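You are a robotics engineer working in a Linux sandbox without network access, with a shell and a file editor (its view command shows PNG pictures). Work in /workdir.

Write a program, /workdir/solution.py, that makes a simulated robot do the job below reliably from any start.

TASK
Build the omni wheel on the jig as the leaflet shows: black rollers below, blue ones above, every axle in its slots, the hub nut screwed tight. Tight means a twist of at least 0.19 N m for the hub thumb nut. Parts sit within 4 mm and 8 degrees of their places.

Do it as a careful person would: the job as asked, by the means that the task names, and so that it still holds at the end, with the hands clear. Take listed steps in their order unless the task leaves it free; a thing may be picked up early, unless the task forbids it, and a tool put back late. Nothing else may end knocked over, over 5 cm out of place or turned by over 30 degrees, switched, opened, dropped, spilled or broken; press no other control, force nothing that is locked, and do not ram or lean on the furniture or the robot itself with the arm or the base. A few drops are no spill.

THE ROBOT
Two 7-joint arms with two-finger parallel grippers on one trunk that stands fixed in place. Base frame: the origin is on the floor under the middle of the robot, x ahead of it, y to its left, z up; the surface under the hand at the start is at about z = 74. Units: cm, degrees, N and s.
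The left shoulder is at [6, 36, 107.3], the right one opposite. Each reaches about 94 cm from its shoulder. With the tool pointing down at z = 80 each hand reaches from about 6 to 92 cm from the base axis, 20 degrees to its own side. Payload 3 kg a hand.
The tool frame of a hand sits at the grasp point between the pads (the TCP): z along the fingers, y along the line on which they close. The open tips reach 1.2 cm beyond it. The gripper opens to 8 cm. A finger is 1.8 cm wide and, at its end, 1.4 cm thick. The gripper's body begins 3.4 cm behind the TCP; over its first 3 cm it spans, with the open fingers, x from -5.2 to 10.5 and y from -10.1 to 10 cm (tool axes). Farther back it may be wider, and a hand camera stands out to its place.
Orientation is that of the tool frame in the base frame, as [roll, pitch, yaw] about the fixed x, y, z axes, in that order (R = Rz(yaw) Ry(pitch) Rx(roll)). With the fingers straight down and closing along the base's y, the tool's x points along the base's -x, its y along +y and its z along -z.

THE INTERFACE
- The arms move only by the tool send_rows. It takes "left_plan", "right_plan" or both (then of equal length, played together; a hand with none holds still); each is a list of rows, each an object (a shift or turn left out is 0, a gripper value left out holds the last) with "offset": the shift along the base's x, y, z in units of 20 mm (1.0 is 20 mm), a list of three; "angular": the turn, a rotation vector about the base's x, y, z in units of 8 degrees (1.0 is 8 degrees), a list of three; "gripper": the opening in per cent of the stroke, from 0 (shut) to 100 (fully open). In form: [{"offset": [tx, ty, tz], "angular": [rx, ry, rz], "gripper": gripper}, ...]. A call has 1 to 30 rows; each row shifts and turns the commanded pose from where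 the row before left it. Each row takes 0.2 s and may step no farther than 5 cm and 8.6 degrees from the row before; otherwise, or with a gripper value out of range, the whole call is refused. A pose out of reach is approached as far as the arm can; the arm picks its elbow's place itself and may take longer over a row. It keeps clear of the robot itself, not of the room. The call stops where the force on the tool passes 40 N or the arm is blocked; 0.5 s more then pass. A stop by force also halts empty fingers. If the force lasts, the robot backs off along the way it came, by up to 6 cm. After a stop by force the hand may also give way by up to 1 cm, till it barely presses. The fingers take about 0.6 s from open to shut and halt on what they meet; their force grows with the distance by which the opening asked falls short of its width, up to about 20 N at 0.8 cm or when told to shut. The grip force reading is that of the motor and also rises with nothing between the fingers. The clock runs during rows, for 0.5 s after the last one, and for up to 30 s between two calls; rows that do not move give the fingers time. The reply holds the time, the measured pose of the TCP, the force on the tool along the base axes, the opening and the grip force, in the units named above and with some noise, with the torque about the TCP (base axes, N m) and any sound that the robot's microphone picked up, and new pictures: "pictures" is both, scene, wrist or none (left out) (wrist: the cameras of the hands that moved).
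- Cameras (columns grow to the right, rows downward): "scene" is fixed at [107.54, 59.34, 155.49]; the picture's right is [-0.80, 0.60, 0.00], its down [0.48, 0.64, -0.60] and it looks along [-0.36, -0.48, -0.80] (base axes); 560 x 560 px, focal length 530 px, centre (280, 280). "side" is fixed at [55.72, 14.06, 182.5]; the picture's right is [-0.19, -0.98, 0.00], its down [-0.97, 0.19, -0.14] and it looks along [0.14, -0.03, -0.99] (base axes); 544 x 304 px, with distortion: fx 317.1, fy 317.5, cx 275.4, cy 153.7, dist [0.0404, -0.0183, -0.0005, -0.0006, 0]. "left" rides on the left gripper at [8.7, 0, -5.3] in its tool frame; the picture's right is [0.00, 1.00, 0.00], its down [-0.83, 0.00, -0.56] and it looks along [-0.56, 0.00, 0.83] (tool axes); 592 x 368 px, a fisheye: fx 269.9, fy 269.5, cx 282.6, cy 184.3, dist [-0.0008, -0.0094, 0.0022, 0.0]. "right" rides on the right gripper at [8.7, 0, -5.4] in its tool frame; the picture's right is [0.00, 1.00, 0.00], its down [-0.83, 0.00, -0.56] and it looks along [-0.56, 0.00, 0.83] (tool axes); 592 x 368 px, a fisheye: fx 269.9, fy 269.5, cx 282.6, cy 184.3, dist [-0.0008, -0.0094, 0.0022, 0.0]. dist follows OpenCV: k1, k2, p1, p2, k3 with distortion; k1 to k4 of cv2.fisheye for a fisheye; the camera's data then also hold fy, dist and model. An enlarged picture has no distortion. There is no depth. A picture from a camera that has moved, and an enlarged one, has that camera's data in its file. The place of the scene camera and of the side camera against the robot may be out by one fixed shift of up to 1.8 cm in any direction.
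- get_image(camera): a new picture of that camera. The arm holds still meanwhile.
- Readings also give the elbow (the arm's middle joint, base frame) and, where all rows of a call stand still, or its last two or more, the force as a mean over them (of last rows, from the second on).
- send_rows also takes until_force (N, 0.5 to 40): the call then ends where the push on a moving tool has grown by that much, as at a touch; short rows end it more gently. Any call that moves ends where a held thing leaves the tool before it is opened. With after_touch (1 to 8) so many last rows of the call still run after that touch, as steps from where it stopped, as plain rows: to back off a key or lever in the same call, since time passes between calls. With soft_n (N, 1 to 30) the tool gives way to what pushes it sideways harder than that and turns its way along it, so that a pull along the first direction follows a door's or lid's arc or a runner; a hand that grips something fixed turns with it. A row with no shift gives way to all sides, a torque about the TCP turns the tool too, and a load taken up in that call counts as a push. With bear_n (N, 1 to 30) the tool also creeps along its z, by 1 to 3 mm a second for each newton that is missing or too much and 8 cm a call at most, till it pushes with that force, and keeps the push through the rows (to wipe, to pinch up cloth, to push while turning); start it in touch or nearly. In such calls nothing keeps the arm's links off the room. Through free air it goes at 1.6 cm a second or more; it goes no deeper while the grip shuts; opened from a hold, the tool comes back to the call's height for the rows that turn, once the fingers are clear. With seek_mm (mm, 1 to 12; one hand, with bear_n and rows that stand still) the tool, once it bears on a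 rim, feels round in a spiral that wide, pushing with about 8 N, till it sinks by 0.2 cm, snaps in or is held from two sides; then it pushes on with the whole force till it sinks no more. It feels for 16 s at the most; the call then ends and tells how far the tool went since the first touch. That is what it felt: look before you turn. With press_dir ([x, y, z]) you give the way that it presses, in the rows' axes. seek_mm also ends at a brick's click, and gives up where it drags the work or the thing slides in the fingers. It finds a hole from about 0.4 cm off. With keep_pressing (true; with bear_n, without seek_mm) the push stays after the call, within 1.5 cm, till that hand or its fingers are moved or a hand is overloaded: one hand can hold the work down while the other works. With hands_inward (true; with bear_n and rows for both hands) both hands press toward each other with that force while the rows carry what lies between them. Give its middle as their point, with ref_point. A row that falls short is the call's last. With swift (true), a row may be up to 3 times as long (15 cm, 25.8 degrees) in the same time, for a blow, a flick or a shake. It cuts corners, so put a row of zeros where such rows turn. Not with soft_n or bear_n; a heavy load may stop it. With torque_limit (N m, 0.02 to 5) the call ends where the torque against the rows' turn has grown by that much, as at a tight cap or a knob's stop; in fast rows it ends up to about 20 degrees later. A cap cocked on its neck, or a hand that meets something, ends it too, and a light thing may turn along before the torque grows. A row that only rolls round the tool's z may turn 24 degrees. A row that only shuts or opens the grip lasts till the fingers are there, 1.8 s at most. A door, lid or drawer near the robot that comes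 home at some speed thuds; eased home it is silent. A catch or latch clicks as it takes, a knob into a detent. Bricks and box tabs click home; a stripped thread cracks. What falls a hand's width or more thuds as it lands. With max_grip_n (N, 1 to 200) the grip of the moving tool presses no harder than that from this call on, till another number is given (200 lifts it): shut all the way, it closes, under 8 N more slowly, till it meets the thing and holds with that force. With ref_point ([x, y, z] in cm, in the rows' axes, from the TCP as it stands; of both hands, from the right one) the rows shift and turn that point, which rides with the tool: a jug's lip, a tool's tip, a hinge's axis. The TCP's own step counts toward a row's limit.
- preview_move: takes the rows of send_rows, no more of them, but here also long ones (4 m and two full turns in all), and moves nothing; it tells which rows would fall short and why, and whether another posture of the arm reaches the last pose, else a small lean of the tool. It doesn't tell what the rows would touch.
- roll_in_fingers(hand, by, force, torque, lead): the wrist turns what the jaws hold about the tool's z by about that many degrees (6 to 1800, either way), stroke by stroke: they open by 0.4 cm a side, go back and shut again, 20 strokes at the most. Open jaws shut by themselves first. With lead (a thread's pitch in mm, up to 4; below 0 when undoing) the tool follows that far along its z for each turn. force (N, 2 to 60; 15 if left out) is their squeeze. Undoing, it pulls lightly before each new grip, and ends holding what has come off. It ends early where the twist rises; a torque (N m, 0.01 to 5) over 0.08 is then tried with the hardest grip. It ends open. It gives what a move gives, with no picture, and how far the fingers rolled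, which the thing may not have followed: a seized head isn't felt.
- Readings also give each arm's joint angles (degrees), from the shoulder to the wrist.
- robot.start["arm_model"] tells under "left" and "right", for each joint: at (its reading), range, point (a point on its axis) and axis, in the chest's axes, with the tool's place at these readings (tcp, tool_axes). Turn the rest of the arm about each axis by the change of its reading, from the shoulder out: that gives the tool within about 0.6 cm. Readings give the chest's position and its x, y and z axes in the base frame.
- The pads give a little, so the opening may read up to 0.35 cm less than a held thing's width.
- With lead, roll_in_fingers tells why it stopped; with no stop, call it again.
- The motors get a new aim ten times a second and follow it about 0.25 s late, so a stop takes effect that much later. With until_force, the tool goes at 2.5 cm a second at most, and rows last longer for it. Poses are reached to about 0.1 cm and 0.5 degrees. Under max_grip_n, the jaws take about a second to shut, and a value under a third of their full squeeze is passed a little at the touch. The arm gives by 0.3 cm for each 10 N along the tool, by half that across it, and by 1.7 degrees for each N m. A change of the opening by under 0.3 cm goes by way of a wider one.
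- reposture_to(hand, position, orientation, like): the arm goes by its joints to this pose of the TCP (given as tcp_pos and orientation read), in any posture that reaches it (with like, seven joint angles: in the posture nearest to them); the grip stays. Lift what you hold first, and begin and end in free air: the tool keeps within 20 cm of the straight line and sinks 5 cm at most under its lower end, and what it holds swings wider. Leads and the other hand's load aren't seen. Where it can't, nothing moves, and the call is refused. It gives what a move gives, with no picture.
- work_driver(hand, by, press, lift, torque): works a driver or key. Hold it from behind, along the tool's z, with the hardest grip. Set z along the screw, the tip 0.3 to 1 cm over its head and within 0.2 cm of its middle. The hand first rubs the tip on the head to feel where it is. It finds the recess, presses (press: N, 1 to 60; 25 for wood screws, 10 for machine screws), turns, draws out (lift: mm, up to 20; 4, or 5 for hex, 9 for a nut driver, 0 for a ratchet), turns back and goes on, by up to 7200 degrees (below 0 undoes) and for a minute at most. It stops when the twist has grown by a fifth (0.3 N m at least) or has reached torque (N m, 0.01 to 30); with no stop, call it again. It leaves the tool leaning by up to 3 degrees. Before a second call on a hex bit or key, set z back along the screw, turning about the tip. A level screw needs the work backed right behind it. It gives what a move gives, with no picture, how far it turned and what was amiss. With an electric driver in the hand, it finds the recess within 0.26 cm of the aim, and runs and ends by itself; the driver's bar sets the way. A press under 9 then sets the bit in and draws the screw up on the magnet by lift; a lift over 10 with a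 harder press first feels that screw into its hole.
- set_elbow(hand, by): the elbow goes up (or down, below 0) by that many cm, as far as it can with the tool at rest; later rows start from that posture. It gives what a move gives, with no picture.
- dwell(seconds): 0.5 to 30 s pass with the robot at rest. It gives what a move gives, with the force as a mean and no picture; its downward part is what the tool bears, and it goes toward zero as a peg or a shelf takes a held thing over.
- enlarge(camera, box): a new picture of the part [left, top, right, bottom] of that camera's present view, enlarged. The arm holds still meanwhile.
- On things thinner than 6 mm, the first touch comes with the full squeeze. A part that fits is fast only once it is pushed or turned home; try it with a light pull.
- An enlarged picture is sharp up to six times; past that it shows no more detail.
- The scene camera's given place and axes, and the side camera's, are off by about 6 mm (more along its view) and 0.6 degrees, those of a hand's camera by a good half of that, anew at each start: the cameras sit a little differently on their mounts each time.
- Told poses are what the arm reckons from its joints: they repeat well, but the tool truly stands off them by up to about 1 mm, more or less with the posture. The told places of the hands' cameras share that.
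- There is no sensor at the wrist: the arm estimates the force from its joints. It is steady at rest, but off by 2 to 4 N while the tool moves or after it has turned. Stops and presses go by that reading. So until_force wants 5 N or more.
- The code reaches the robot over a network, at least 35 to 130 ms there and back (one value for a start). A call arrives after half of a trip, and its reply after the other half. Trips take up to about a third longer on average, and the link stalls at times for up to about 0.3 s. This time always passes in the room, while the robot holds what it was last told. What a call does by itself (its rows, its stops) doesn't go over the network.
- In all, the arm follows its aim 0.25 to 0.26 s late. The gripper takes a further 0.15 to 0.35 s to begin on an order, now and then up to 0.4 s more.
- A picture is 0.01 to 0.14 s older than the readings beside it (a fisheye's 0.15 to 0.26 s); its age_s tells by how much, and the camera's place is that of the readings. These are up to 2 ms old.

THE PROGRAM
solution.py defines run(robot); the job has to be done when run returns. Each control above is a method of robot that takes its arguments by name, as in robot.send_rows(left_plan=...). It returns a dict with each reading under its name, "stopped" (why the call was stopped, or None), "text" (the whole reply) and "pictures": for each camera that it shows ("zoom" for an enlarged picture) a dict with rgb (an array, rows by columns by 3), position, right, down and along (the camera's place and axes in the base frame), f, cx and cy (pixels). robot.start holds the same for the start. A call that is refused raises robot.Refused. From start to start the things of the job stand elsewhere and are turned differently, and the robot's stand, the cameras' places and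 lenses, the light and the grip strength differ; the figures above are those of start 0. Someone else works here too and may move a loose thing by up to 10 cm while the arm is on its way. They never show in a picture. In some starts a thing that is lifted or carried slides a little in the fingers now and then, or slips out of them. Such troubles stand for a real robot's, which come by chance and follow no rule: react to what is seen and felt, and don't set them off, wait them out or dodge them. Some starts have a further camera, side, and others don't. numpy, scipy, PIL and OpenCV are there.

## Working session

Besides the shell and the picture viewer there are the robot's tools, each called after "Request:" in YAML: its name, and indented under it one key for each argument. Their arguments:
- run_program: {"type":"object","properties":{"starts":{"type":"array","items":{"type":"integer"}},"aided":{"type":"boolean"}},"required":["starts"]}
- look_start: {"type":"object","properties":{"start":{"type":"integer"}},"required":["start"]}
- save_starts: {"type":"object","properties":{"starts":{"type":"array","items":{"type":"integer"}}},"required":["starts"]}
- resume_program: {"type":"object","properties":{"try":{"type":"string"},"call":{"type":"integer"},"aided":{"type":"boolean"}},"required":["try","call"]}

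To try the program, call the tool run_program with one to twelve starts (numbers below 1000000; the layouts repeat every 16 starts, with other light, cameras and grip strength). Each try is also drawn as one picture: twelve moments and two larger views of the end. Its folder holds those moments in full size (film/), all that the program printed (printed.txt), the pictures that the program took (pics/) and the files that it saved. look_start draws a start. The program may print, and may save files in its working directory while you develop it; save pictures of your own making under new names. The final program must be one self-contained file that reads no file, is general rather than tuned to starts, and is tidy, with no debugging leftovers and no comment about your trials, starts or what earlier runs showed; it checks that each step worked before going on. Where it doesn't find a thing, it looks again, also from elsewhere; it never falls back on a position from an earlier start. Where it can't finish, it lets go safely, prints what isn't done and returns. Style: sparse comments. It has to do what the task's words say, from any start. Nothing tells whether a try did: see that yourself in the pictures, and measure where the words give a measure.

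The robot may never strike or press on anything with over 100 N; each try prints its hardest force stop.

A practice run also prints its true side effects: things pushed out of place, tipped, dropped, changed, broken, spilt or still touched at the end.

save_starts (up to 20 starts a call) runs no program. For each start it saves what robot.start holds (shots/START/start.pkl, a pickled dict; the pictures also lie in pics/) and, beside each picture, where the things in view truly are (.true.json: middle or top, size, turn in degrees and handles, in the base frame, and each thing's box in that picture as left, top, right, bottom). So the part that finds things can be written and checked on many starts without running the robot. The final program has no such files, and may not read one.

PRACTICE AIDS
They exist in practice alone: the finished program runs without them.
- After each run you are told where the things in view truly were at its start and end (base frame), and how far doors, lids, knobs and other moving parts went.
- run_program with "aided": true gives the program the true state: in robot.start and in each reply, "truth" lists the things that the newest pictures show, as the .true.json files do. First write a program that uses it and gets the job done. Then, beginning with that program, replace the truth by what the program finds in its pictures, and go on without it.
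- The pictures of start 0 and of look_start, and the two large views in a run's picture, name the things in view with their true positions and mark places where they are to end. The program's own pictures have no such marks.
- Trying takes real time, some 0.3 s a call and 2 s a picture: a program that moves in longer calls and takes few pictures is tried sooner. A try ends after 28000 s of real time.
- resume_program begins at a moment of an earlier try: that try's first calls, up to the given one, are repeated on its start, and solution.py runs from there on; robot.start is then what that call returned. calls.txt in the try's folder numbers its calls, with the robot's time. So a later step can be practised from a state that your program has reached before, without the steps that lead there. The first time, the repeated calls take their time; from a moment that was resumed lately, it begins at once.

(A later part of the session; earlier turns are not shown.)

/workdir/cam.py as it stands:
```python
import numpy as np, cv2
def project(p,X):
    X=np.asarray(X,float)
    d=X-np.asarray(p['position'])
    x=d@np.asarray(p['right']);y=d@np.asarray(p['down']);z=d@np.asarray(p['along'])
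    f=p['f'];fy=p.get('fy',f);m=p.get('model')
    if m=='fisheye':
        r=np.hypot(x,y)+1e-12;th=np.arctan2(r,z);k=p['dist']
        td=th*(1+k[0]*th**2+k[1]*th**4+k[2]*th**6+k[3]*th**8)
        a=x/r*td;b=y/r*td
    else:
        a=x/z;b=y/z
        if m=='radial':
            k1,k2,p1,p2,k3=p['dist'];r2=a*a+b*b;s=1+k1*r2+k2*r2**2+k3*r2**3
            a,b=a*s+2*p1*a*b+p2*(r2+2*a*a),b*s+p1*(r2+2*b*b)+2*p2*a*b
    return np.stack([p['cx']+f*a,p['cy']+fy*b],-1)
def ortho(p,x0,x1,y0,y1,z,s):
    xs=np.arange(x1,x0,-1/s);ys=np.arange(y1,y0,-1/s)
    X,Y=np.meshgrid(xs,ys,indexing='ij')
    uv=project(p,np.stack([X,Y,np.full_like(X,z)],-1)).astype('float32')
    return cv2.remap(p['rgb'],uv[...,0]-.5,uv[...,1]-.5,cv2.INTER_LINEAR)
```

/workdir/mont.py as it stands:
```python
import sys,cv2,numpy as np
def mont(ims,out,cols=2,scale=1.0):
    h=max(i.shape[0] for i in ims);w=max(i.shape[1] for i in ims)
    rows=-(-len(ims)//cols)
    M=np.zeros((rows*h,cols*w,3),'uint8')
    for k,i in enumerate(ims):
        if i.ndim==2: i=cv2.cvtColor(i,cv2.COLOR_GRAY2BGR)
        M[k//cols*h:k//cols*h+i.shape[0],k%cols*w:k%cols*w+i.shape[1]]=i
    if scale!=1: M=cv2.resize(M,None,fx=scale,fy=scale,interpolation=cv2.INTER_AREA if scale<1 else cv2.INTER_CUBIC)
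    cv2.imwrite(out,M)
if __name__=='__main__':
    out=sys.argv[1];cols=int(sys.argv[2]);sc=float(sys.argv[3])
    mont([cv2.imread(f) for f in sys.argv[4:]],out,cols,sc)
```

```bash
cd /workdir; cat > o1.py <<'E'
import pickle,numpy as np,cv2
from cam import *
from mont import mont
S=pickle.load(open('runs/005_start5/shots.pkl','rb'))
def grid(z,c,yaw,h,half,s):
    g=np.arange(-half,half,1/s)
    U,V=np.meshgrid(g,-g)
    a=np.radians(yaw)
    X=np.stack([c[0]+U*np.cos(a)-V*np.sin(a),c[1]+U*np.sin(a)+V*np.cos(a),0*U+h],-1)
    uv=project(z,X).astype('float32')
    im=cv2.remap(z['rgb'],uv[...,0]-.5,uv[...,1]-.5,cv2.INTER_CUBIC)[:,:,::-1].copy()
    ov=im.copy()
    for k in range(-int(half),int(half)+1):
        q=int(round((k+half)*s))
        cv2.line(ov,(q,0),(q,9999),(255,255,0),1);cv2.line(ov,(0,q),(9999,q),(255,255,0),1)
    im=cv2.addWeighted(im,.7,ov,.3,0)
    for k in range(-int(half),int(half)+1):
        q=int(round((k+half)*s))
        cv2.putText(im,str(k),(q,12),0,.4,(0,0,0));cv2.putText(im,str(-k),(0,q),0,.4,(0,0,0))
    return im
if __name__=='__main__':
    T=lambda t:[z for z in S if z['tag']==t]
    mont([grid(T('red')[4],(74.6,18.1),174,75.4,8,40),grid(T('white')[4],(75.6,-11.3),11,76.5,8,40),grid(T('yel')[4],(78.2,36.6),100,74.6,8,40),grid(T('jig')[4],(77,4),0,75.5,8,40)],'v/a.png')
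    mont([z['rgb'][:,:,::-1] for z in [T('red')[3],T('white')[3],T('yel')[3],T('jig')[3],T('nut')[3],T('rack')[4]]],'v/b.png')
E
python3 o1.py
```

```text
(no output)
```

View /workdir/v/a.png

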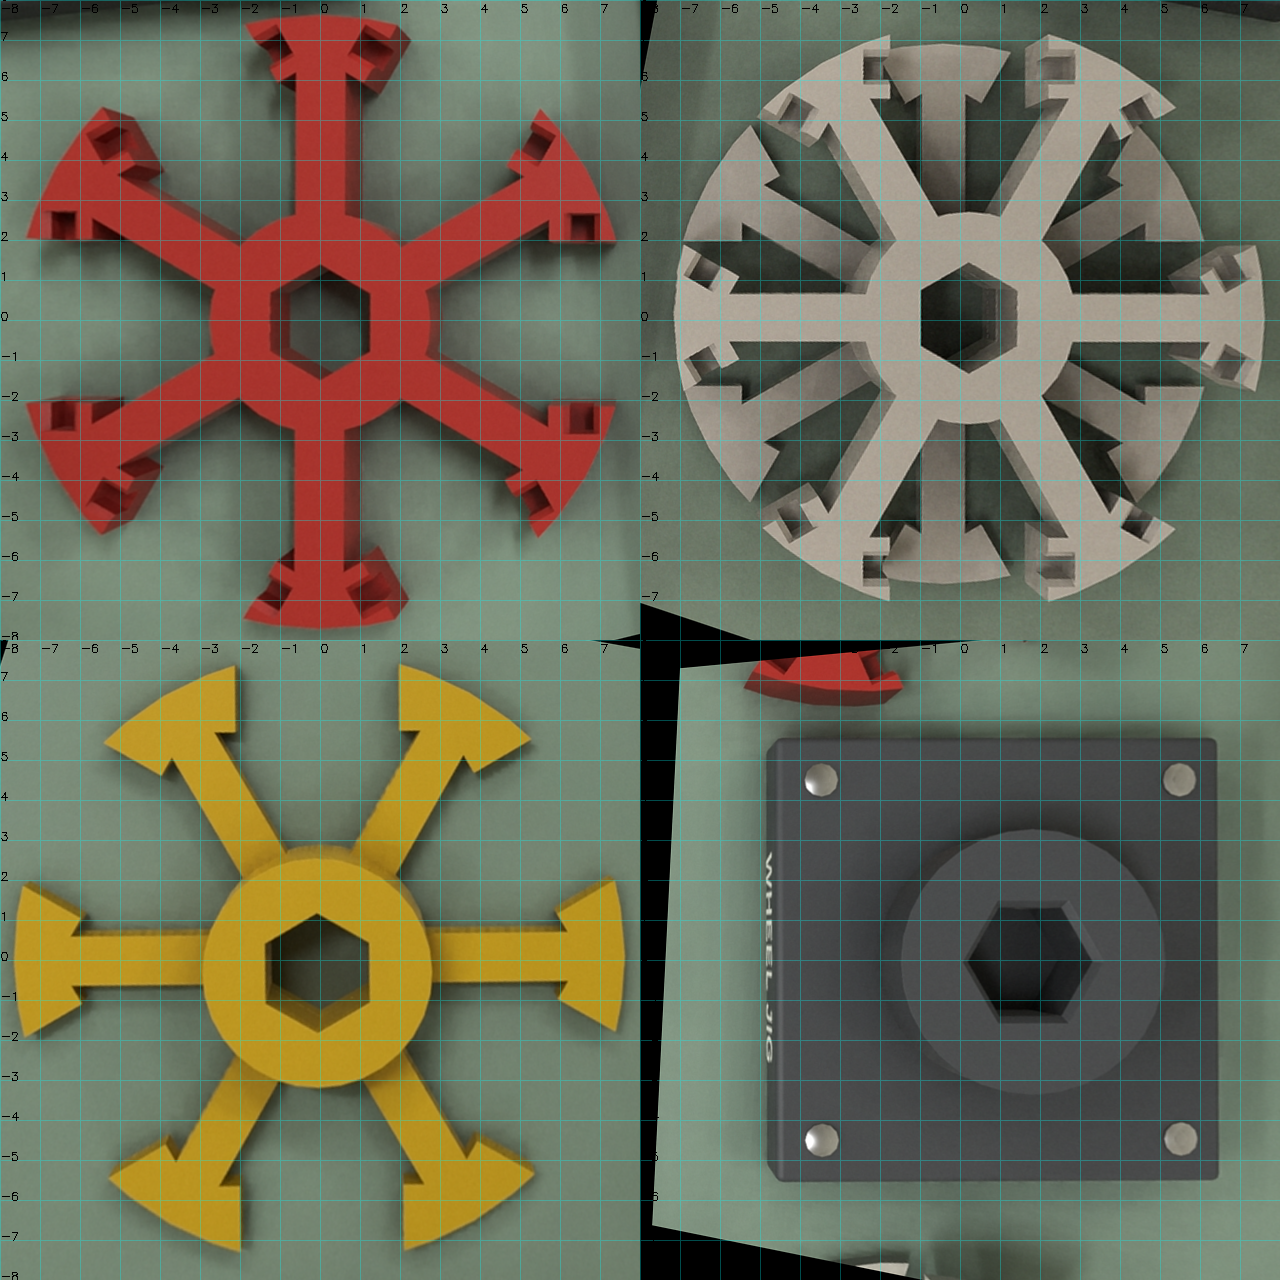

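View /workdir/v/b.png

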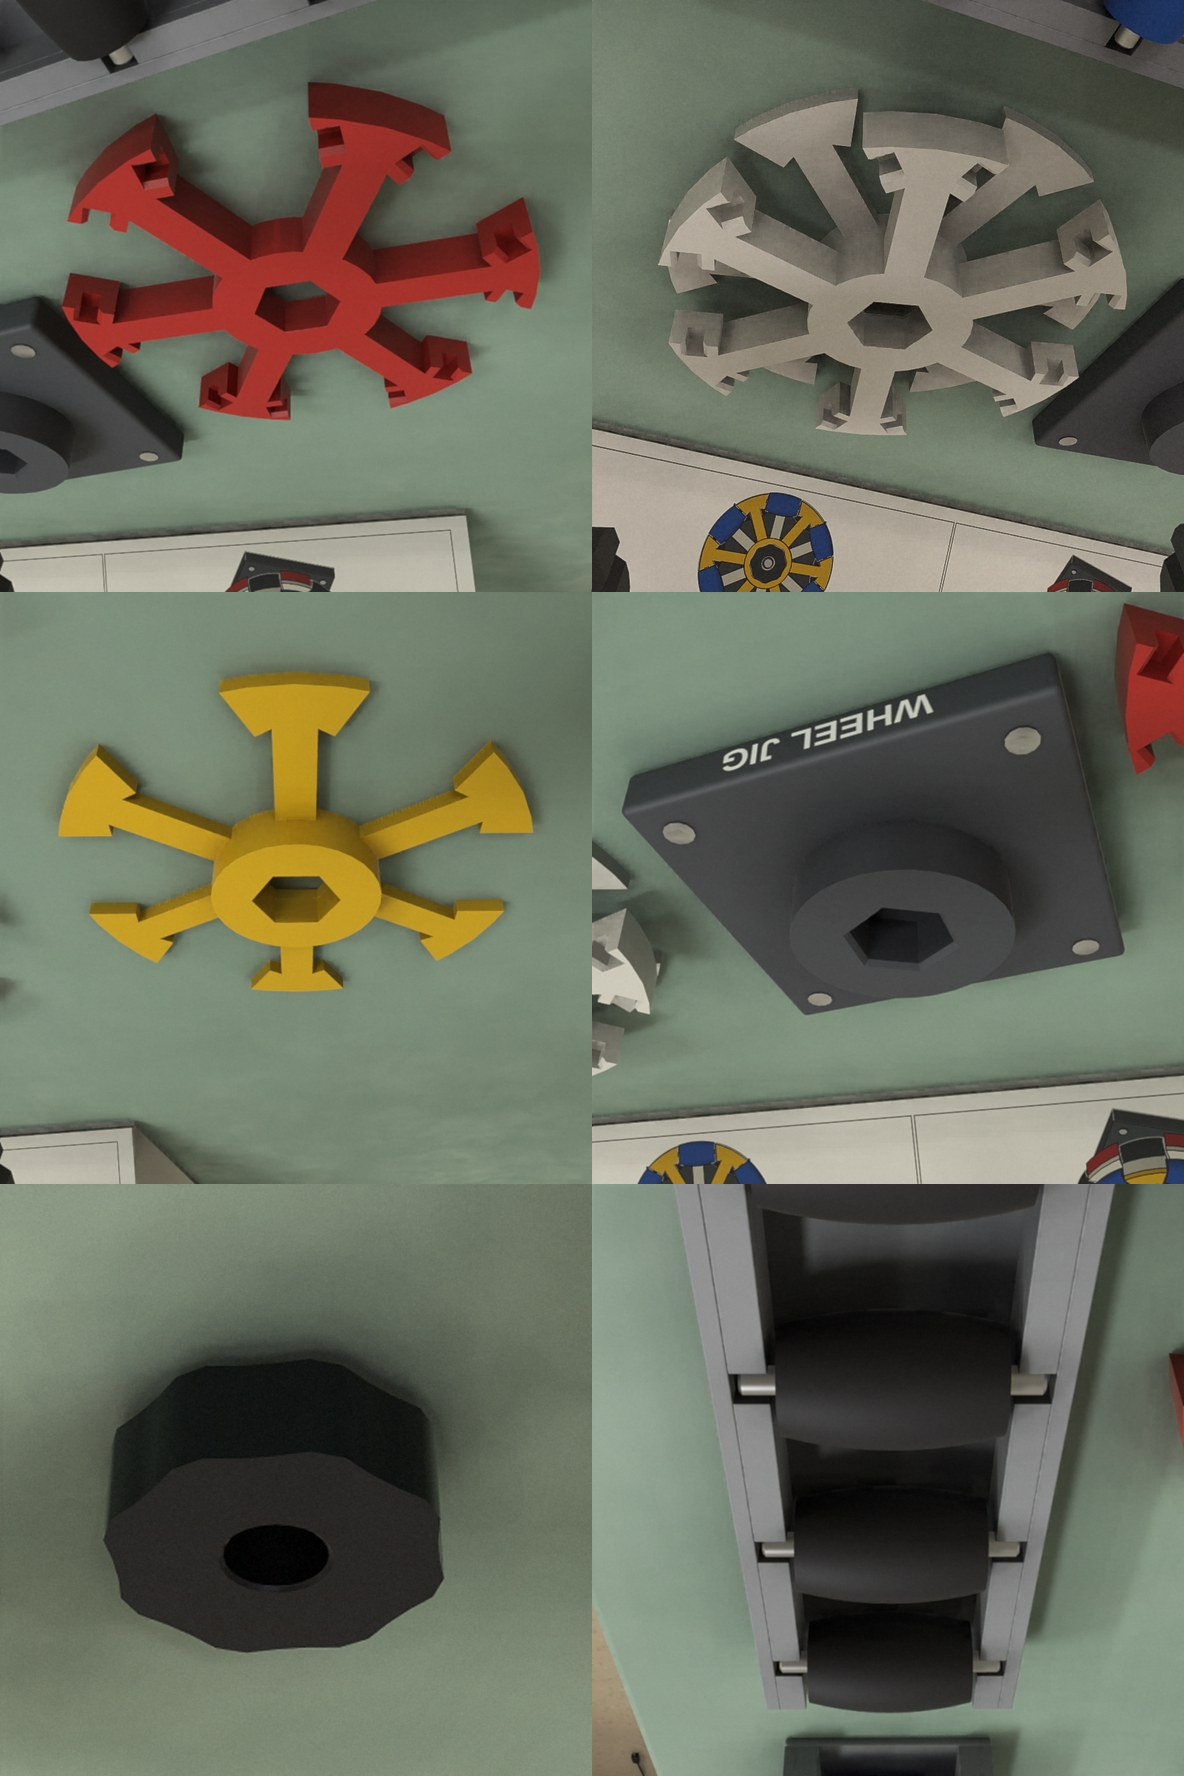

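```bash
cd /workdir; cat > dims.py <<'E'
"""development: fit the parts' dimensions and the camera mount to many views"""
import pickle,numpy as np,cv2,sys
from scipy.spatial.transform import Rotation as Rot
from cam import project
from mont import mont
np.set_printoptions(precision=3,suppress=True,linewidth=170)
def ring(r,n=48,a0=0):
    a=np.radians(a0)+np.arange(n)*2*np.pi/n; return r*np.c_[np.cos(a),np.sin(a)]
def hexa(af,a0=30): return ring(af/np.sqrt(3),6,a0)
def turn2(P,a):
    a=np.radians(a); return P@np.array([[np.cos(a),np.sin(a)],[-np.sin(a),np.cos(a)]])
def spokes(d,pocket,a0=0):
    R,g,xh,w,rb=d['R'],d['g'],d['xh'],d['w'],d['rb']
    h=[[rb*np.cos(a),rb*np.sin(a)] for a in np.array([1/3,1])*(np.pi/6-np.arcsin(w/rb))]
    h+=[[xh,xh*np.tan(np.pi/6)-w/np.cos(np.pi/6)],[xh,g]]
    if pocket: h+=[[d['xi'],g],[d['xi'],d['pd']],[d['xo'],d['pd']],[d['xo'],g]]
    a1=np.arcsin(g/R)
    h+=[[R*np.cos(a),R*np.sin(a)] for a in a1+(np.pi/6-a1)*np.array([0,.4,.8])]
    h=np.array(h); s=np.vstack([h[::-1]*[1,-1],h])
    return np.vstack([turn2(s,a0+60*k) for k in range(6)])
def lobed(d):
    P=[]
    for k in range(8):
        for a,r in ((-22.5,d['nv']),(-11.25,d['nm']),(0,d['nr']),(11.25,d['nm'])): P.append(turn2(np.array([r,0]),45*k+a))
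    return np.array(P)
D=dict(R=7.5,g=2.0,xh=5.6,w=.6,rb=2.7,xi=6.15,xo=6.8,pd=2.7,af=2.45,rt=1.4,rp=.7,w0=.5,w1=1.1,wp=1.8,wt=2.5,y0=.5,yt=1.5,yrb=2.7,
  js=5.5,jt=1.4,jr=3.0,jh=3.0,jaf=2.45,jaf2=2.85,jc=.2,bx=4.5,br=.4,bh=.05,
  haf=2.4,hfaf=2.4,h0=1.4,h1=2.0,hr=2.4,h2=7.0,h3=7.2,haf2=2.0,tr=.47,h4=8.7,
  nr=2.1,nm=2.05,nv=1.95,nh=1.8,nb=.62)
def layers(name,d):
    H=hexa(d['af'])
    if name=='red': return [(0,d['rp'],[spokes(d,0),H]),(d['rp'],d['rt'],[spokes(d,1),H])]
    if name=='white': return [(0,d['w0'],[spokes(d,0),H]),(d['w0'],d['w1'],[ring(d['rb']),H]),(d['w1'],d['wp'],[spokes(d,0,30),H]),(d['wp'],d['wt'],[spokes(d,1,30),H])]
    if name=='yel': return [(0,d['y0'],[spokes(d,0,30),H]),(d['y0'],d['yt'],[ring(d['yrb']),H])]
    if name=='jig': return [(0,d['jt'],[ring(d['js']*2**.5,4,45)]),(d['jt'],d['jh']-d['jc'],[ring(d['jr']),hexa(d['jaf'],0)]),(d['jh']-d['jc'],d['jh'],[ring(d['jr']),hexa(d['jaf2'],0)]),(d['jt'],d['jt']+d['bh'],[ring(d['br'],12)+c for c in ring(d['bx']*2**.5,4,45)])]
    if name=='hub': return [(0,d['h0'],[hexa(d['hfaf'])]),(d['h0'],d['h1'],[ring(d['hr'])]),(d['h1'],d['h2'],[hexa(d['haf'])]),(d['h2'],d['h3'],[hexa(d['haf2'])]),(d['h3'],d['h4'],[ring(d['tr'],16)])]
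    if name=='nut': return [(0,d['nh'],[lobed(d),ring(d['nb'],16)])]
class Shape:
    res=.02
    def __init__(s,L,step=.2):
        s.L=L; s.ras=[]
        for z0,z1,polys in L:
            m=np.zeros((900,900),'uint8'); cv2.fillPoly(m,[np.round((p/s.res+450)*16).astype('int32') for p in polys],1,shift=4); s.ras.append(m>0)
        idx=[]
        for li,(z0,z1,polys) in enumerate(L):
            for pi,p in enumerate(polys):
                for i in range(len(p)):
                    l=np.linalg.norm(p[(i+1)%len(p)]-p[i]); n=max(1,int(round(l/step)))
                    for t in (np.arange(n)+.5)/n:
                        idx+=[(li,pi,i,t,0,0),(li,pi,i,t,1,0)]
                    a=p[i]-p[i-1];b=p[(i+1)%len(p)]-p[i]
                    if a@b<.8*np.linalg.norm(a)*np.linalg.norm(b):
                        n=int((z1-z0)/step)
                        for t in (np.arange(n)+.5)/max(n,1): idx.append((li,pi,i,0,t,1))
        s.idx=np.array(idx); P,T=s.points(L)
        U=np.where(s.idx[:,5:]>0,[1,0,0],[0,0,1.]); V=np.cross(T,U)
        a=np.arange(12)*np.pi/6+.26
        dirs=U[:,None]*np.cos(a)[:,None]+V[:,None]*np.sin(a)[:,None]
        occ=s.inside(P[:,None]+.07*dirs); c=occ.sum(1)
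        keep=(c>=1)&(c<=4+s.idx[:,5])
        out=-(dirs*occ[...,None]).sum(1); s.out=(out/(np.linalg.norm(out,axis=1)[:,None]+1e-9))[keep]
        s.idx=s.idx[keep]; s.P,s.T=P[keep],T[keep]
    def points(s,L):
        I=s.idx; P=np.zeros((len(I),3));T=P.copy()
        for li,(z0,z1,polys) in enumerate(L):
            for pi,p in enumerate(polys):
                m=(I[:,0]==li)&(I[:,1]==pi); i=I[m,2].astype(int); e=p[(i+1)%len(p)]-p[i]
                P[m,:2]=p[i]+e*I[m,3:4]; P[m,2]=z0+(z1-z0)*I[m,4]; T[m,:2]=e/np.linalg.norm(e,axis=1)[:,None]
        T[I[:,5]>0]=[0,0,1]
        return P,T
    def inside(s,X):
        i=np.clip(np.round(X[...,:2]/s.res+450).astype(int),0,899); o=np.zeros(X.shape[:-1],bool)
        for (z0,z1,_),m in zip(s.L,s.ras): o|=(X[...,2]>=z0)&(X[...,2]<z1)&m[i[...,1],i[...,0]]
        return o
    def visible(s,c):
        P=s.P+.03*s.out; d=c-P; d/=np.linalg.norm(d,axis=1)[:,None]
        t=np.r_[.05,.1,.17,np.arange(.3,10,.15)]
        return ~s.inside(P[:,None]+d[:,None]*t[:,None]).any(1)
def measure(img,uv,n,L):
    k=np.arange(-L-2,L+2.01,.5); tg=np.c_[-n[:,1],n[:,0]]
    prof=0
    for o in (-1.5,0,1.5):
        q=(uv[:,None]+n[:,None]*k[:,None]+tg[:,None]*o-.5).astype('float32')
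        prof=prof+cv2.remap(img,q[...,0],q[...,1],cv2.INTER_LINEAR,borderMode=cv2.BORDER_REPLICATE)/3
    g=np.linalg.norm(prof[:,4:]-prof[:,:-4],axis=2); k=k[2:-2]
    pk=(g[:,1:-1]>=g[:,:-2])&(g[:,1:-1]>g[:,2:])
    sc=np.where(pk,np.minimum(g[:,1:-1],40)**.7*np.exp(-.5*(k[1:-1]/(.7*L))**2),0)
    j=sc.argmax(1)+1; r=np.arange(len(j)); a,b,c=g[r,j-1],g[r,j],g[r,j+1]
    off=k[j]+.25*(a-c)/np.minimum(a-2*b+c,-1e-6)
    return off,np.where(sc.max(1)>0,b,0)
def cam_of(z,he,ve):
    R=np.c_[z['right'],z['down'],z['along']]; U,_,Vt=np.linalg.svd(R); R=U@Vt
    R2=Rot.from_rotvec(np.radians(ve[3:])).as_matrix()@R@Rot.from_rotvec(np.radians(he[3:6])).as_matrix()
    return dict(position=z['position']+R@he[:3]+ve[:3],right=R2[:,0],down=R2[:,1],along=R2[:,2],f=z['f']*(1+he[6]/100),cx=z['cx'],cy=z['cy'])
def place(o,P): return P@Rot.from_euler('xyz',o[3:],degrees=True).as_matrix().T+o[:3]
def run(S,objs,free,iters=(14,10,8,6,5,4,3,3,2.5,2.5),he0=None):
    V=[z for z in S if z['tag'] in objs]
    for z in V: z['img']=cv2.GaussianBlur(z['rgb'].astype('float32'),(0,0),.7)
    x={'he':np.zeros(7) if he0 is None else he0.copy()}; sig={'he':np.array([.4,.4,.4,.5,.5,.5,.3])}
    for n,o in objs.items(): x[n]=np.array(o,float); sig[n]=np.array([1,1,.1,.03,.03,5])
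    for i in range(len(V)): x[i]=np.zeros(6); sig[i]=np.array([.04]*3+[.04]*3)
    x['d']=np.array([D[k] for k in free]); sig['d']=np.full(len(free),.2)
    x0={k:v.copy() for k,v in x.items()}; x0['he']=np.zeros(7); off={};n=0
    for k in x: off[k]=n; n+=len(x[k])
    for it,L in enumerate(iters):
        d={**D,**dict(zip(free,x['d']))}
        H=np.diag(np.concatenate([1/sig[k]**2 for k in x])); b=H@np.concatenate([x0[k]-x[k] for k in x])
        if it<3: 
            for j in range(len(free)): H[off['d']+j,off['d']+j]+=1e6
        ims=[];rs=[]
        for name in objs:
            sh=Shape(layers(name,d)); dP={}
            for j,k in enumerate(free):
                q=(sh.points(layers(name,{**d,k:d[k]+1e-3}))[0]-sh.P)
                if np.abs(q).max()>0: dP[j]=q
            for i,z in enumerate(V):
                if z['tag']!=name: continue
                o=x[name]; c=cam_of(z,x['he'],x[i]); Ro=Rot.from_euler('xyz',o[3:],degrees=True).as_matrix()
                m=sh.visible(Ro.T@(c['position']-o[:3])); P=sh.P[m]
                uv=project(c,place(o,P)); t=project(c,place(o,P+.01*sh.T[m]))-uv; t/=np.linalg.norm(t,axis=1)[:,None]; nn=np.c_[-t[:,1],t[:,0]]
                r,g=measure(z['img'],uv,nn,L); ok=(uv.min(1)>3)&(uv.max(1)<589)&(g>4)
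                w=ok*np.minimum(g/25,1)/(1+(r/(.22*L))**2)**2/(.3*L)**2
                J=np.zeros((len(P),n)); f=lambda c_,o_,P_:((project(c_,place(o_,P_))-uv)*nn).sum(1)/1e-3
                for j in range(7): e=np.eye(7)[j]*1e-3; J[:,off['he']+j]=f(cam_of(z,x['he']+e,x[i]),o,P)
                for j in range(6):
                    e=np.eye(6)[j]*1e-3; J[:,off[i]+j]=f(cam_of(z,x['he'],x[i]+e),o,P); J[:,off[name]+j]=f(c,o+e,P)
                for j,q in dP.items(): J[:,off['d']+j]=f(c,o,P+q[m])
                H+=J.T@(J*w[:,None]); b+=J.T@(w*r); rs.append(np.median(np.abs(r[ok])))
                if it==len(iters)-1:
                    im=z['rgb'][:,:,::-1].copy()
                    for (u,v),rr,oo in zip(uv,r,ok): cv2.circle(im,(int((u-.5)*16),int((v-.5)*16)),14,(0,255,0) if oo and abs(rr)<1 else (255,0,255),-1,cv2.LINE_AA,4)
                    ims.append(im)
        dx=np.linalg.solve(H,b)
        for k in x: x[k]=x[k]+dx[off[k]:off[k]+len(x[k])]
    print('res',np.array(rs)); sd=np.sqrt(np.diag(np.linalg.inv(H)))
    for k in x:
        if k!='d': print(k,x[k],sd[off[k]:off[k]+len(x[k])] if k=='he' else '')
    print(', '.join(f'{k}={v:.3f}({s:.3f})' for k,v,s in zip(free,x['d'],sd[off['d']:])))
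    return x,ims
if __name__=='__main__':
    S=pickle.load(open('runs/005_start5/shots.pkl','rb'))
    x,ims=run(S,{'red':[74.6,18.1,74,0,0,174],'yel':[78.2,36.6,74,0,0,100],'jig':[77.8,4,74,0,0,0]},'g xh w rb xi xo pd af rt rp y0 yt yrb js jt jr jh jaf jaf2 jc bx br bh'.split())
    mont([ims[i] for i in (0,3,5,8,10,13)],'v/a.png')
    x,ims=run(S,{'white':[75.6,-11.3,74,0,0,11],'hub':[71.9,-28.1,74,0,0,-47]},'g xh w rb xi xo pd af w0 w1 wp wt haf hfaf h0 h1 hr h2 h3 haf2 tr h4'.split())
    mont([ims[i] for i in (0,3,5,8)],'v/b.png')
E
time python3 dims.py
```

```text
res [0.133 0.125 0.145 0.141 0.141 0.1   0.113 0.107 0.098 0.13  0.123 0.178 0.196 0.188 0.136]
he [-0.125 -0.187  0.519 -0.4    0.153  0.204 -0.143] [0.025 0.028 0.043 0.019 0.051 0.067 0.084]
red [ 74.591  18.055  74.033  -0.002  -0.02  173.571] 
yel [ 78.181  36.525  74.035   0.001  -0.014 100.369] 
jig [77.991  3.945 74.078  0.033  0.021  0.003] 
0 [ 0.009  0.01   0.004  0.006 -0.006  0.013] 
1 [ 0.     0.014  0.003 -0.025  0.003 -0.015] 
2 [ 0.001 -0.017  0.005  0.006 -0.033 -0.009] 
3 [-0.023  0.015  0.002  0.01  -0.011  0.015] 
4 [ 0.013 -0.022 -0.019 -0.008  0.01  -0.003] 
5 [ 0.018 -0.007 -0.016 -0.005  0.01  -0.003] 
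6 [-0.001 -0.008  0.003 -0.028  0.007  0.005] 
7 [-0.001 -0.001  0.007 -0.002 -0.012 -0.004] 
8 [-0.022  0.002  0.003  0.007 -0.016  0.008] 
9 [ 0.006  0.014 -0.003  0.004  0.005 -0.008] 
10 [-0.021 -0.008  0.031  0.003 -0.01   0.002] 
11 [-0.002 -0.012 -0.03  -0.006 -0.025  0.011] 
12 [ 0.005  0.017 -0.027 -0.026 -0.014 -0.002] 
13 [ 0.013  0.01   0.016 -0.02   0.03  -0.016] 
14 [ 0.005 -0.006 -0.002 -0.014 -0.023  0.008] 
g=2.014(0.001), xh=5.592(0.001), w=0.606(0.001), rb=2.709(0.001), xi=6.100(0.003), xo=6.770(0.007), pd=2.693(0.002), af=2.444(0.003), rt=1.384(0.003), rp=0.676(0.008), y0=0.488(0.003), yt=1.480(0.003), yrb=2.701(0.001), js=5.477(0.013), jt=1.214(0.006), jr=3.002(0.007), jh=2.909(0.008), jaf=2.472(0.007), jaf2=2.772(0.008), jc=0.146(0.004), bx=4.404(0.010), br=0.408(0.002), bh=0.182(0.004)
res [0.088 0.112 0.993 0.101 0.108 0.792 1.235 0.753 1.561 1.131]
he [-0.028  0.029 -0.418  0.375 -0.081  0.131 -0.115] [0.034 0.038 0.059 0.031 0.065 0.089 0.107]
white [ 75.595 -11.243  74.028   0.021   0.024  10.802] 
hub [ 71.882 -28.121  73.902   0.002   0.    -49.098] 
0 [-0.074  0.015  0.009  0.012 -0.008 -0.002] 
1 [ 0.114  0.021 -0.002 -0.048 -0.023 -0.002] 
2 [ 0.071 -0.067 -0.042  0.    -0.013 -0.01 ] 
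3 [-0.021  0.018 -0.02   0.009  0.001  0.016] 
4 [-0.09   0.014  0.05   0.004 -0.003 -0.003] 
5 [-0.004 -0.02   0.016 -0.016  0.002 -0.003] 
6 [-0.02   0.026  0.009  0.011  0.001  0.007] 
7 [-0.007 -0.008 -0.005 -0.003  0.001 -0.007] 
8 [-0.008  0.006 -0.013  0.003  0.006  0.003] 
9 [ 0.039 -0.004  0.008  0.003 -0.012  0.002] 
g=2.012(0.001), xh=5.591(0.002), w=0.604(0.001), rb=2.707(0.002), xi=6.193(0.006), xo=6.843(0.002), pd=2.694(0.002), af=2.452(0.004), w0=0.492(0.006), w1=1.087(0.006), wp=1.793(0.011), wt=2.492(0.006), haf=2.430(0.007), hfaf=2.421(0.088), h0=1.281(0.058), h1=1.908(0.057), hr=2.428(0.007), h2=6.956(0.057), h3=7.152(0.057), haf2=2.046(0.014), tr=0.477(0.009), h4=8.718(0.059)
real	0m7.859s
user	0m14.102s
sys	0m0.412s
```

View /workdir/v/a.png

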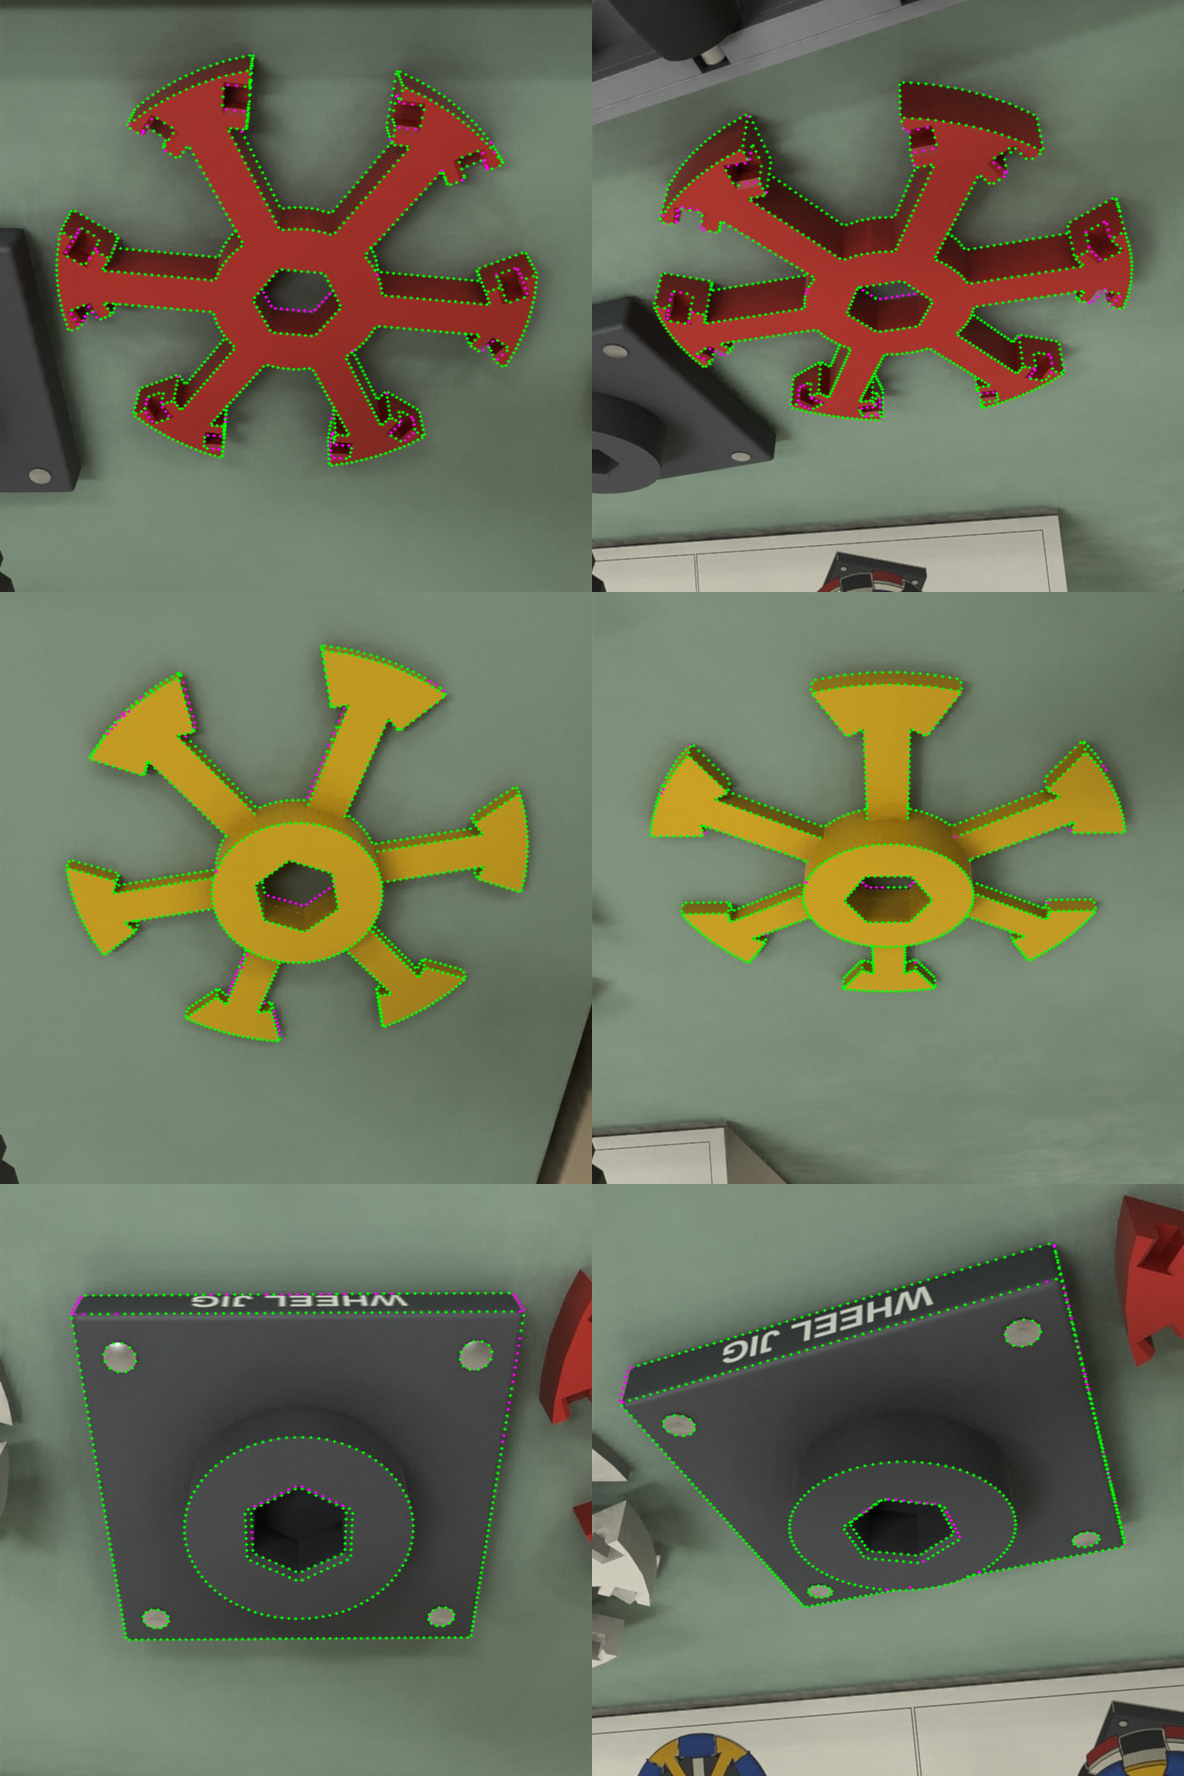

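View /workdir/v/b.png

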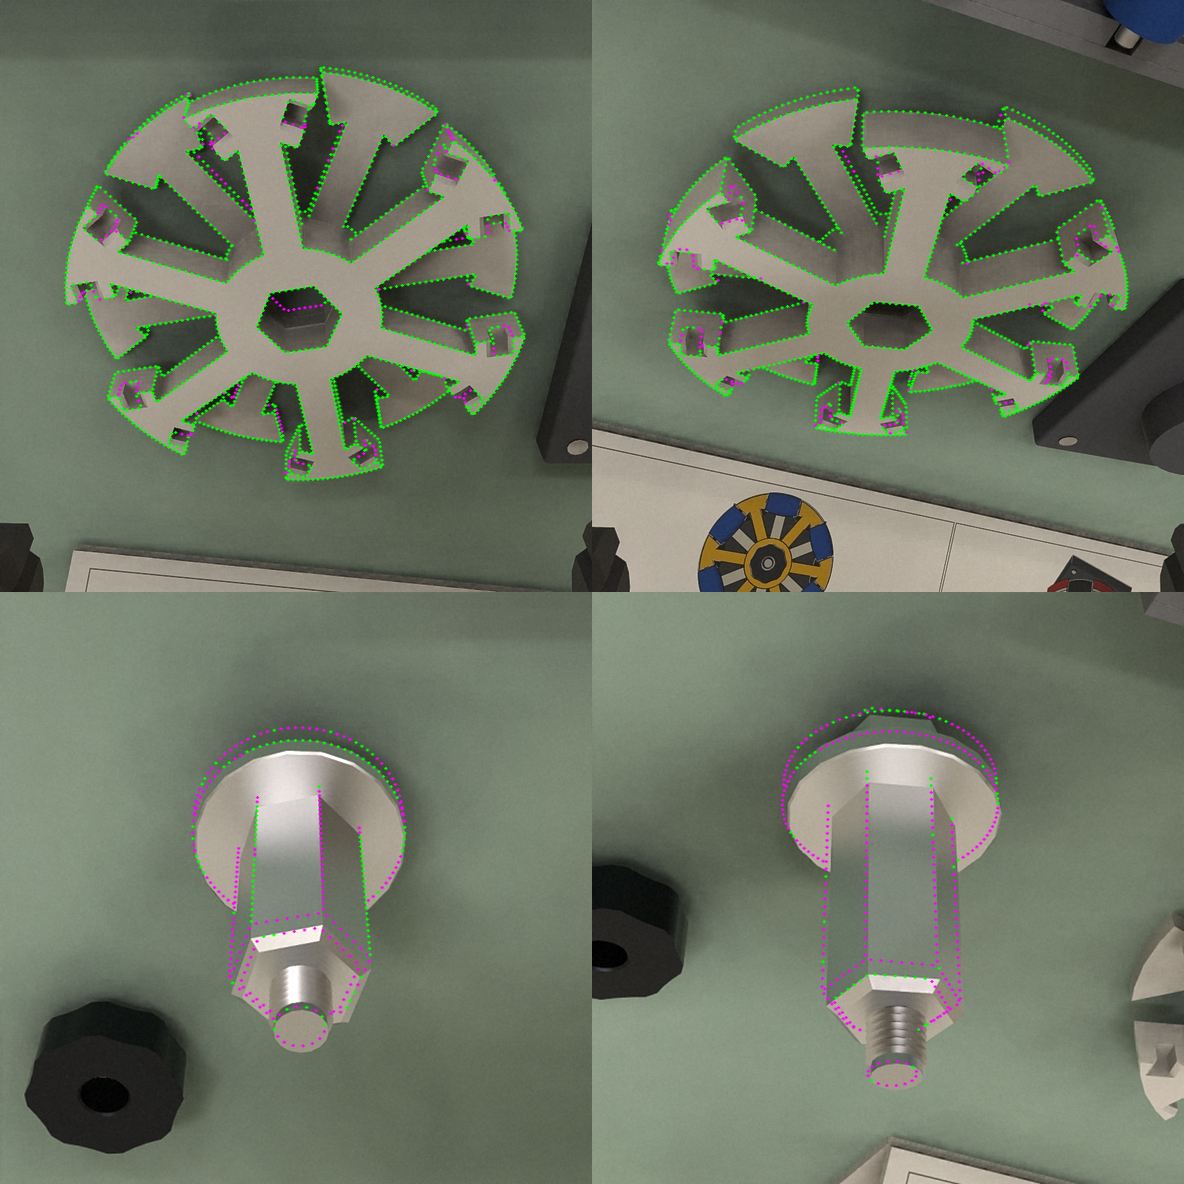

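```bash
cd /workdir; cat > d2.py <<'E'
from dims import *
import o1
S=pickle.load(open('runs/005_start5/shots.pkl','rb'))
T=lambda t:[z for z in S if z['tag']==t]
heL=np.array([-0.125,-0.187,0.519,-0.4,0.153,0.204,-0.143])
ims=[]
for i in (4,0):
  z=T('red')[i]; c={**cam_of(z,heL,np.zeros(6)),'rgb':z['rgb']}
  for k in (0,2,3):
    a=np.radians(173.571+60*k)
    ims.append(o1.grid(c,(74.591+6*np.cos(a),18.055+6*np.sin(a)),173.571+60*k,75.425,3,70))
mont(ims,'v/a.png',3)
D.update(g=2.0,xi=6.05,xo=6.75,h0=1.75,h1=2.3,h2=7.35,h3=7.55,h4=8.75)
x,ims=run(S,{'white':[75.6,-11.25,74,0,0,10.8],'hub':[71.9,-28.1,74,0,0,-47]},'xi xo pd wp haf hfaf h0 h1 hr h2 h3 haf2 tr h4'.split(),he0=np.array([-.03,.03,-.42,.37,-.08,.13,-.1]))
mont([ims[i] for i in (0,3,5,8)],'v/b.png')
E
python3 d2.py
```

```text
res [0.183 0.213 0.217 0.176 0.237 0.146 0.147 0.19  0.203 0.124]
he [-0.159 -0.059 -0.476  0.374 -0.098  0.184 -0.03 ] [0.03  0.035 0.057 0.026 0.054 0.074 0.102]
white [ 75.58  -11.407  73.987   0.03    0.028  10.75 ] 
hub [ 71.832 -28.204  73.924   0.005   0.034 -47.348] 
0 [ 0.007 -0.007 -0.005  0.001 -0.006 -0.002] 
1 [ 0.011 -0.008 -0.016 -0.048 -0.005  0.008] 
2 [-0.004  0.002  0.021  0.01  -0.036 -0.012] 
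3 [-0.003  0.02  -0.009 -0.008 -0.007  0.009] 
4 [-0.01  -0.007  0.011 -0.008 -0.004 -0.003] 
5 [ 0.006  0.005  0.003 -0.003 -0.012  0.   ] 
6 [ 0.001 -0.01  -0.011 -0.015  0.006  0.   ] 
7 [ 0.001 -0.004 -0.01  -0.009 -0.023 -0.001] 
8 [ 0.005  0.007  0.035 -0.001 -0.001  0.001] 
9 [-0.013  0.003 -0.005 -0.018 -0.013  0.001] 
xi=6.067(0.004), xo=6.720(0.004), pd=2.693(0.002), wp=1.796(0.008), haf=2.403(0.005), hfaf=2.432(0.049), h0=1.684(0.040), h1=2.207(0.040), hr=2.374(0.005), h2=7.272(0.041), h3=7.475(0.042), haf2=1.999(0.005), tr=0.505(0.002), h4=8.775(0.042)
```

View /workdir/v/a.png

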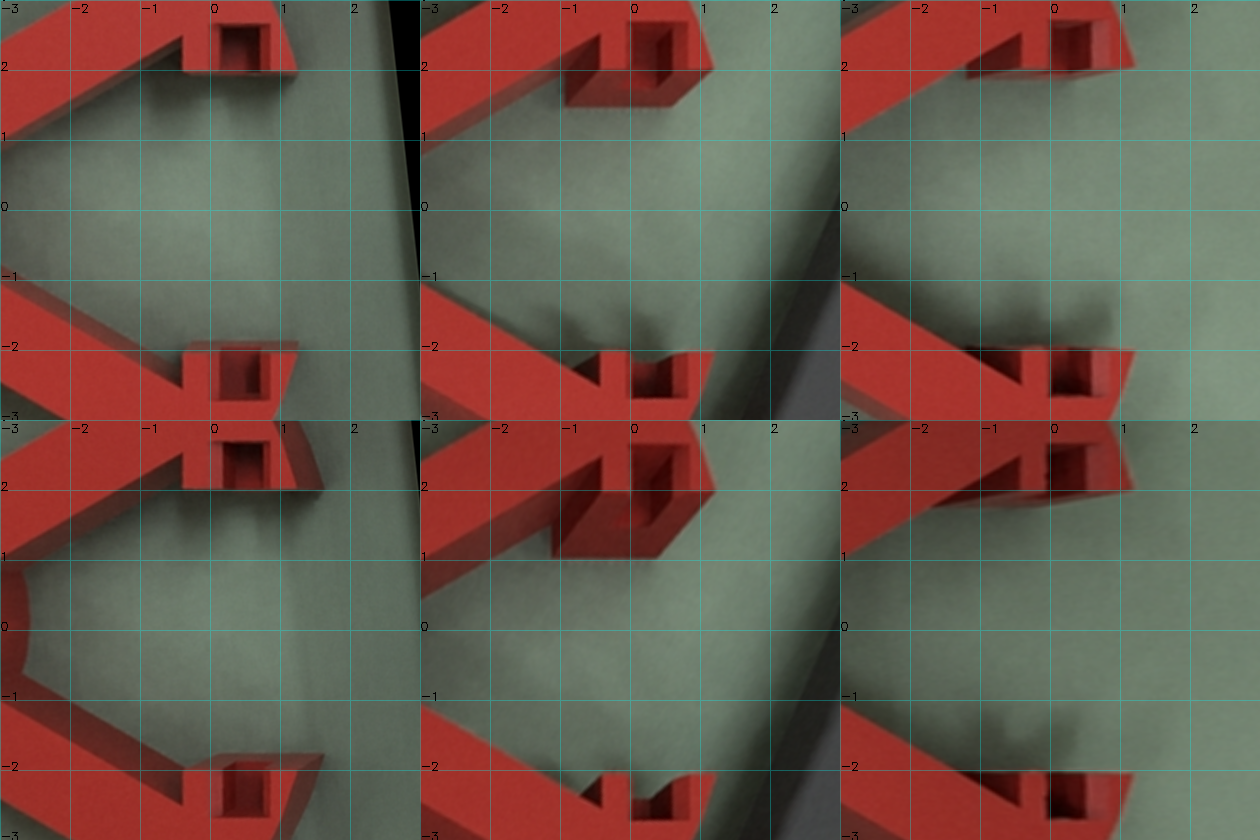

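View /workdir/v/b.png

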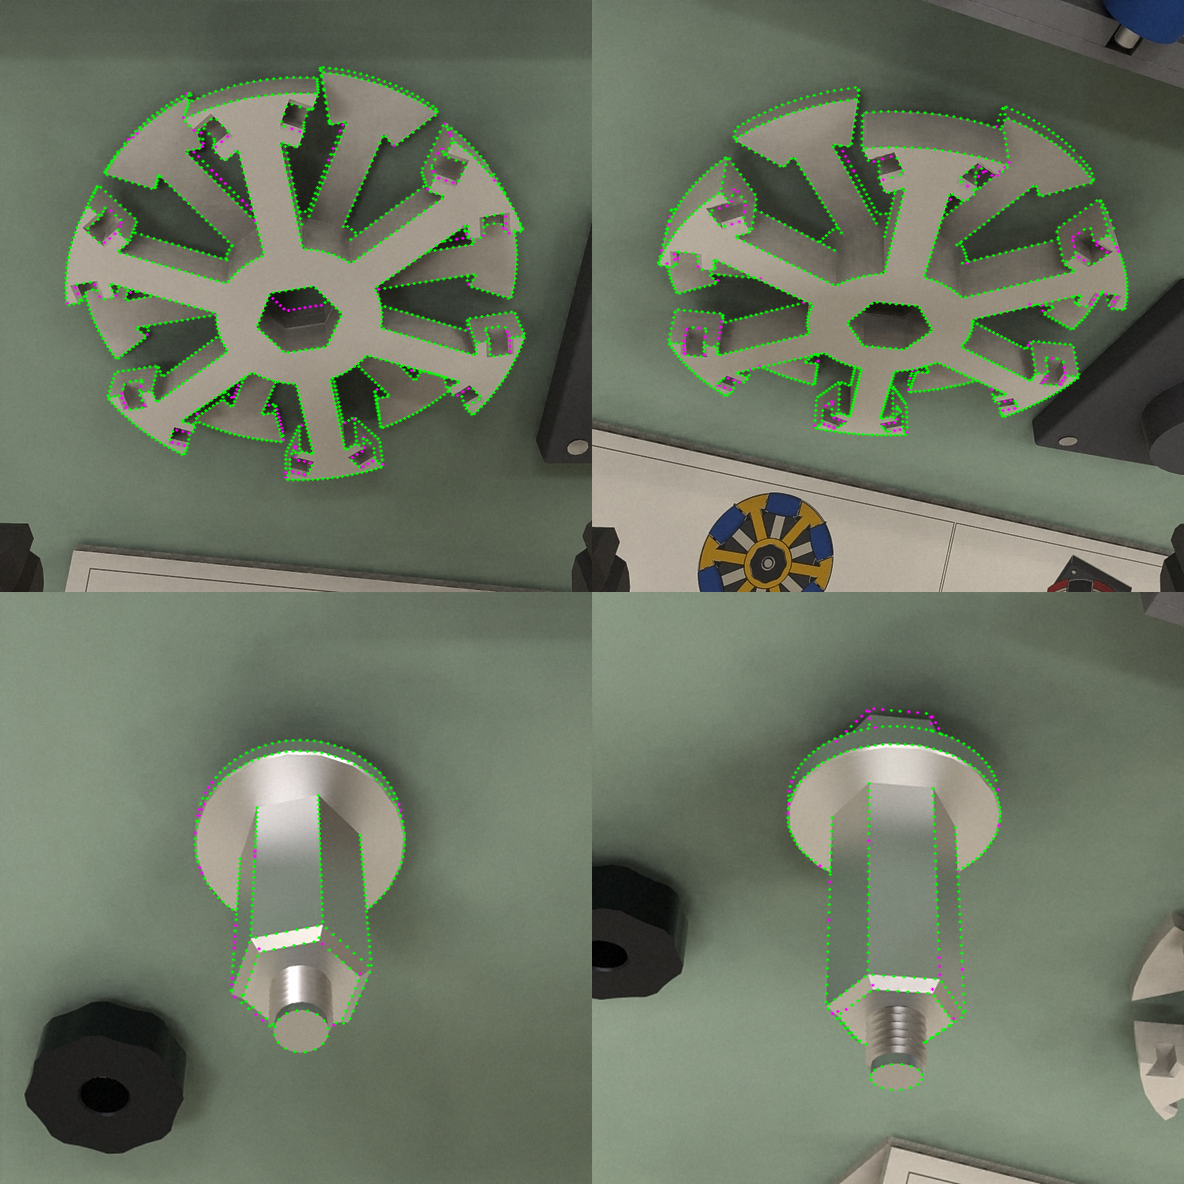

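```bash
cd /workdir; cat > d3.py <<'E'
from dims import *
import o1
S=pickle.load(open('runs/005_start5/shots.pkl','rb'))
T=lambda t:[z for z in S if z['tag']==t]
heL=np.array([-0.125,-0.187,0.519,-0.4,0.153,0.204,-0.143])
heR=np.array([-0.159,-0.059,-0.476,0.374,-0.098,0.184,-0.03])
C=lambda z,he:{**cam_of(z,he,np.zeros(6)),'rgb':z['rgb']}
ims=[o1.grid(C(T('rack')[3],heL),(62,13.1),0,75.6,4,75),o1.grid(C(T('rack')[0],heL),(62,13.1),0,76.05,4,75),o1.grid(C(T('bluerack')[3],heR),(62,-5.1),0,75.6,4,75),o1.grid(C(T('nut')[4],heR),(79.5,-33),0,75.8,4,75)]
mont(ims,'v/a.png',2)
mont([z['rgb'][:,:,::-1] for z in T('finger')[:4]],'v/b.png',2)
print([(z['f'],z['cx'],z['cy']) for z in T('finger')])
E
python3 d3.py
```

```text
[(387.3, 294.7, 98.7), (529.2, 294.7, 21.8), (752.6, 294.4, -66.9), (1166.8, 293.8, -240.1), (387.3, 292.1, 98.4), (532.1, 290.0, 18.9), (752.1, 290.5, -67.0), (1156.8, 286.3, -236.1)]
```

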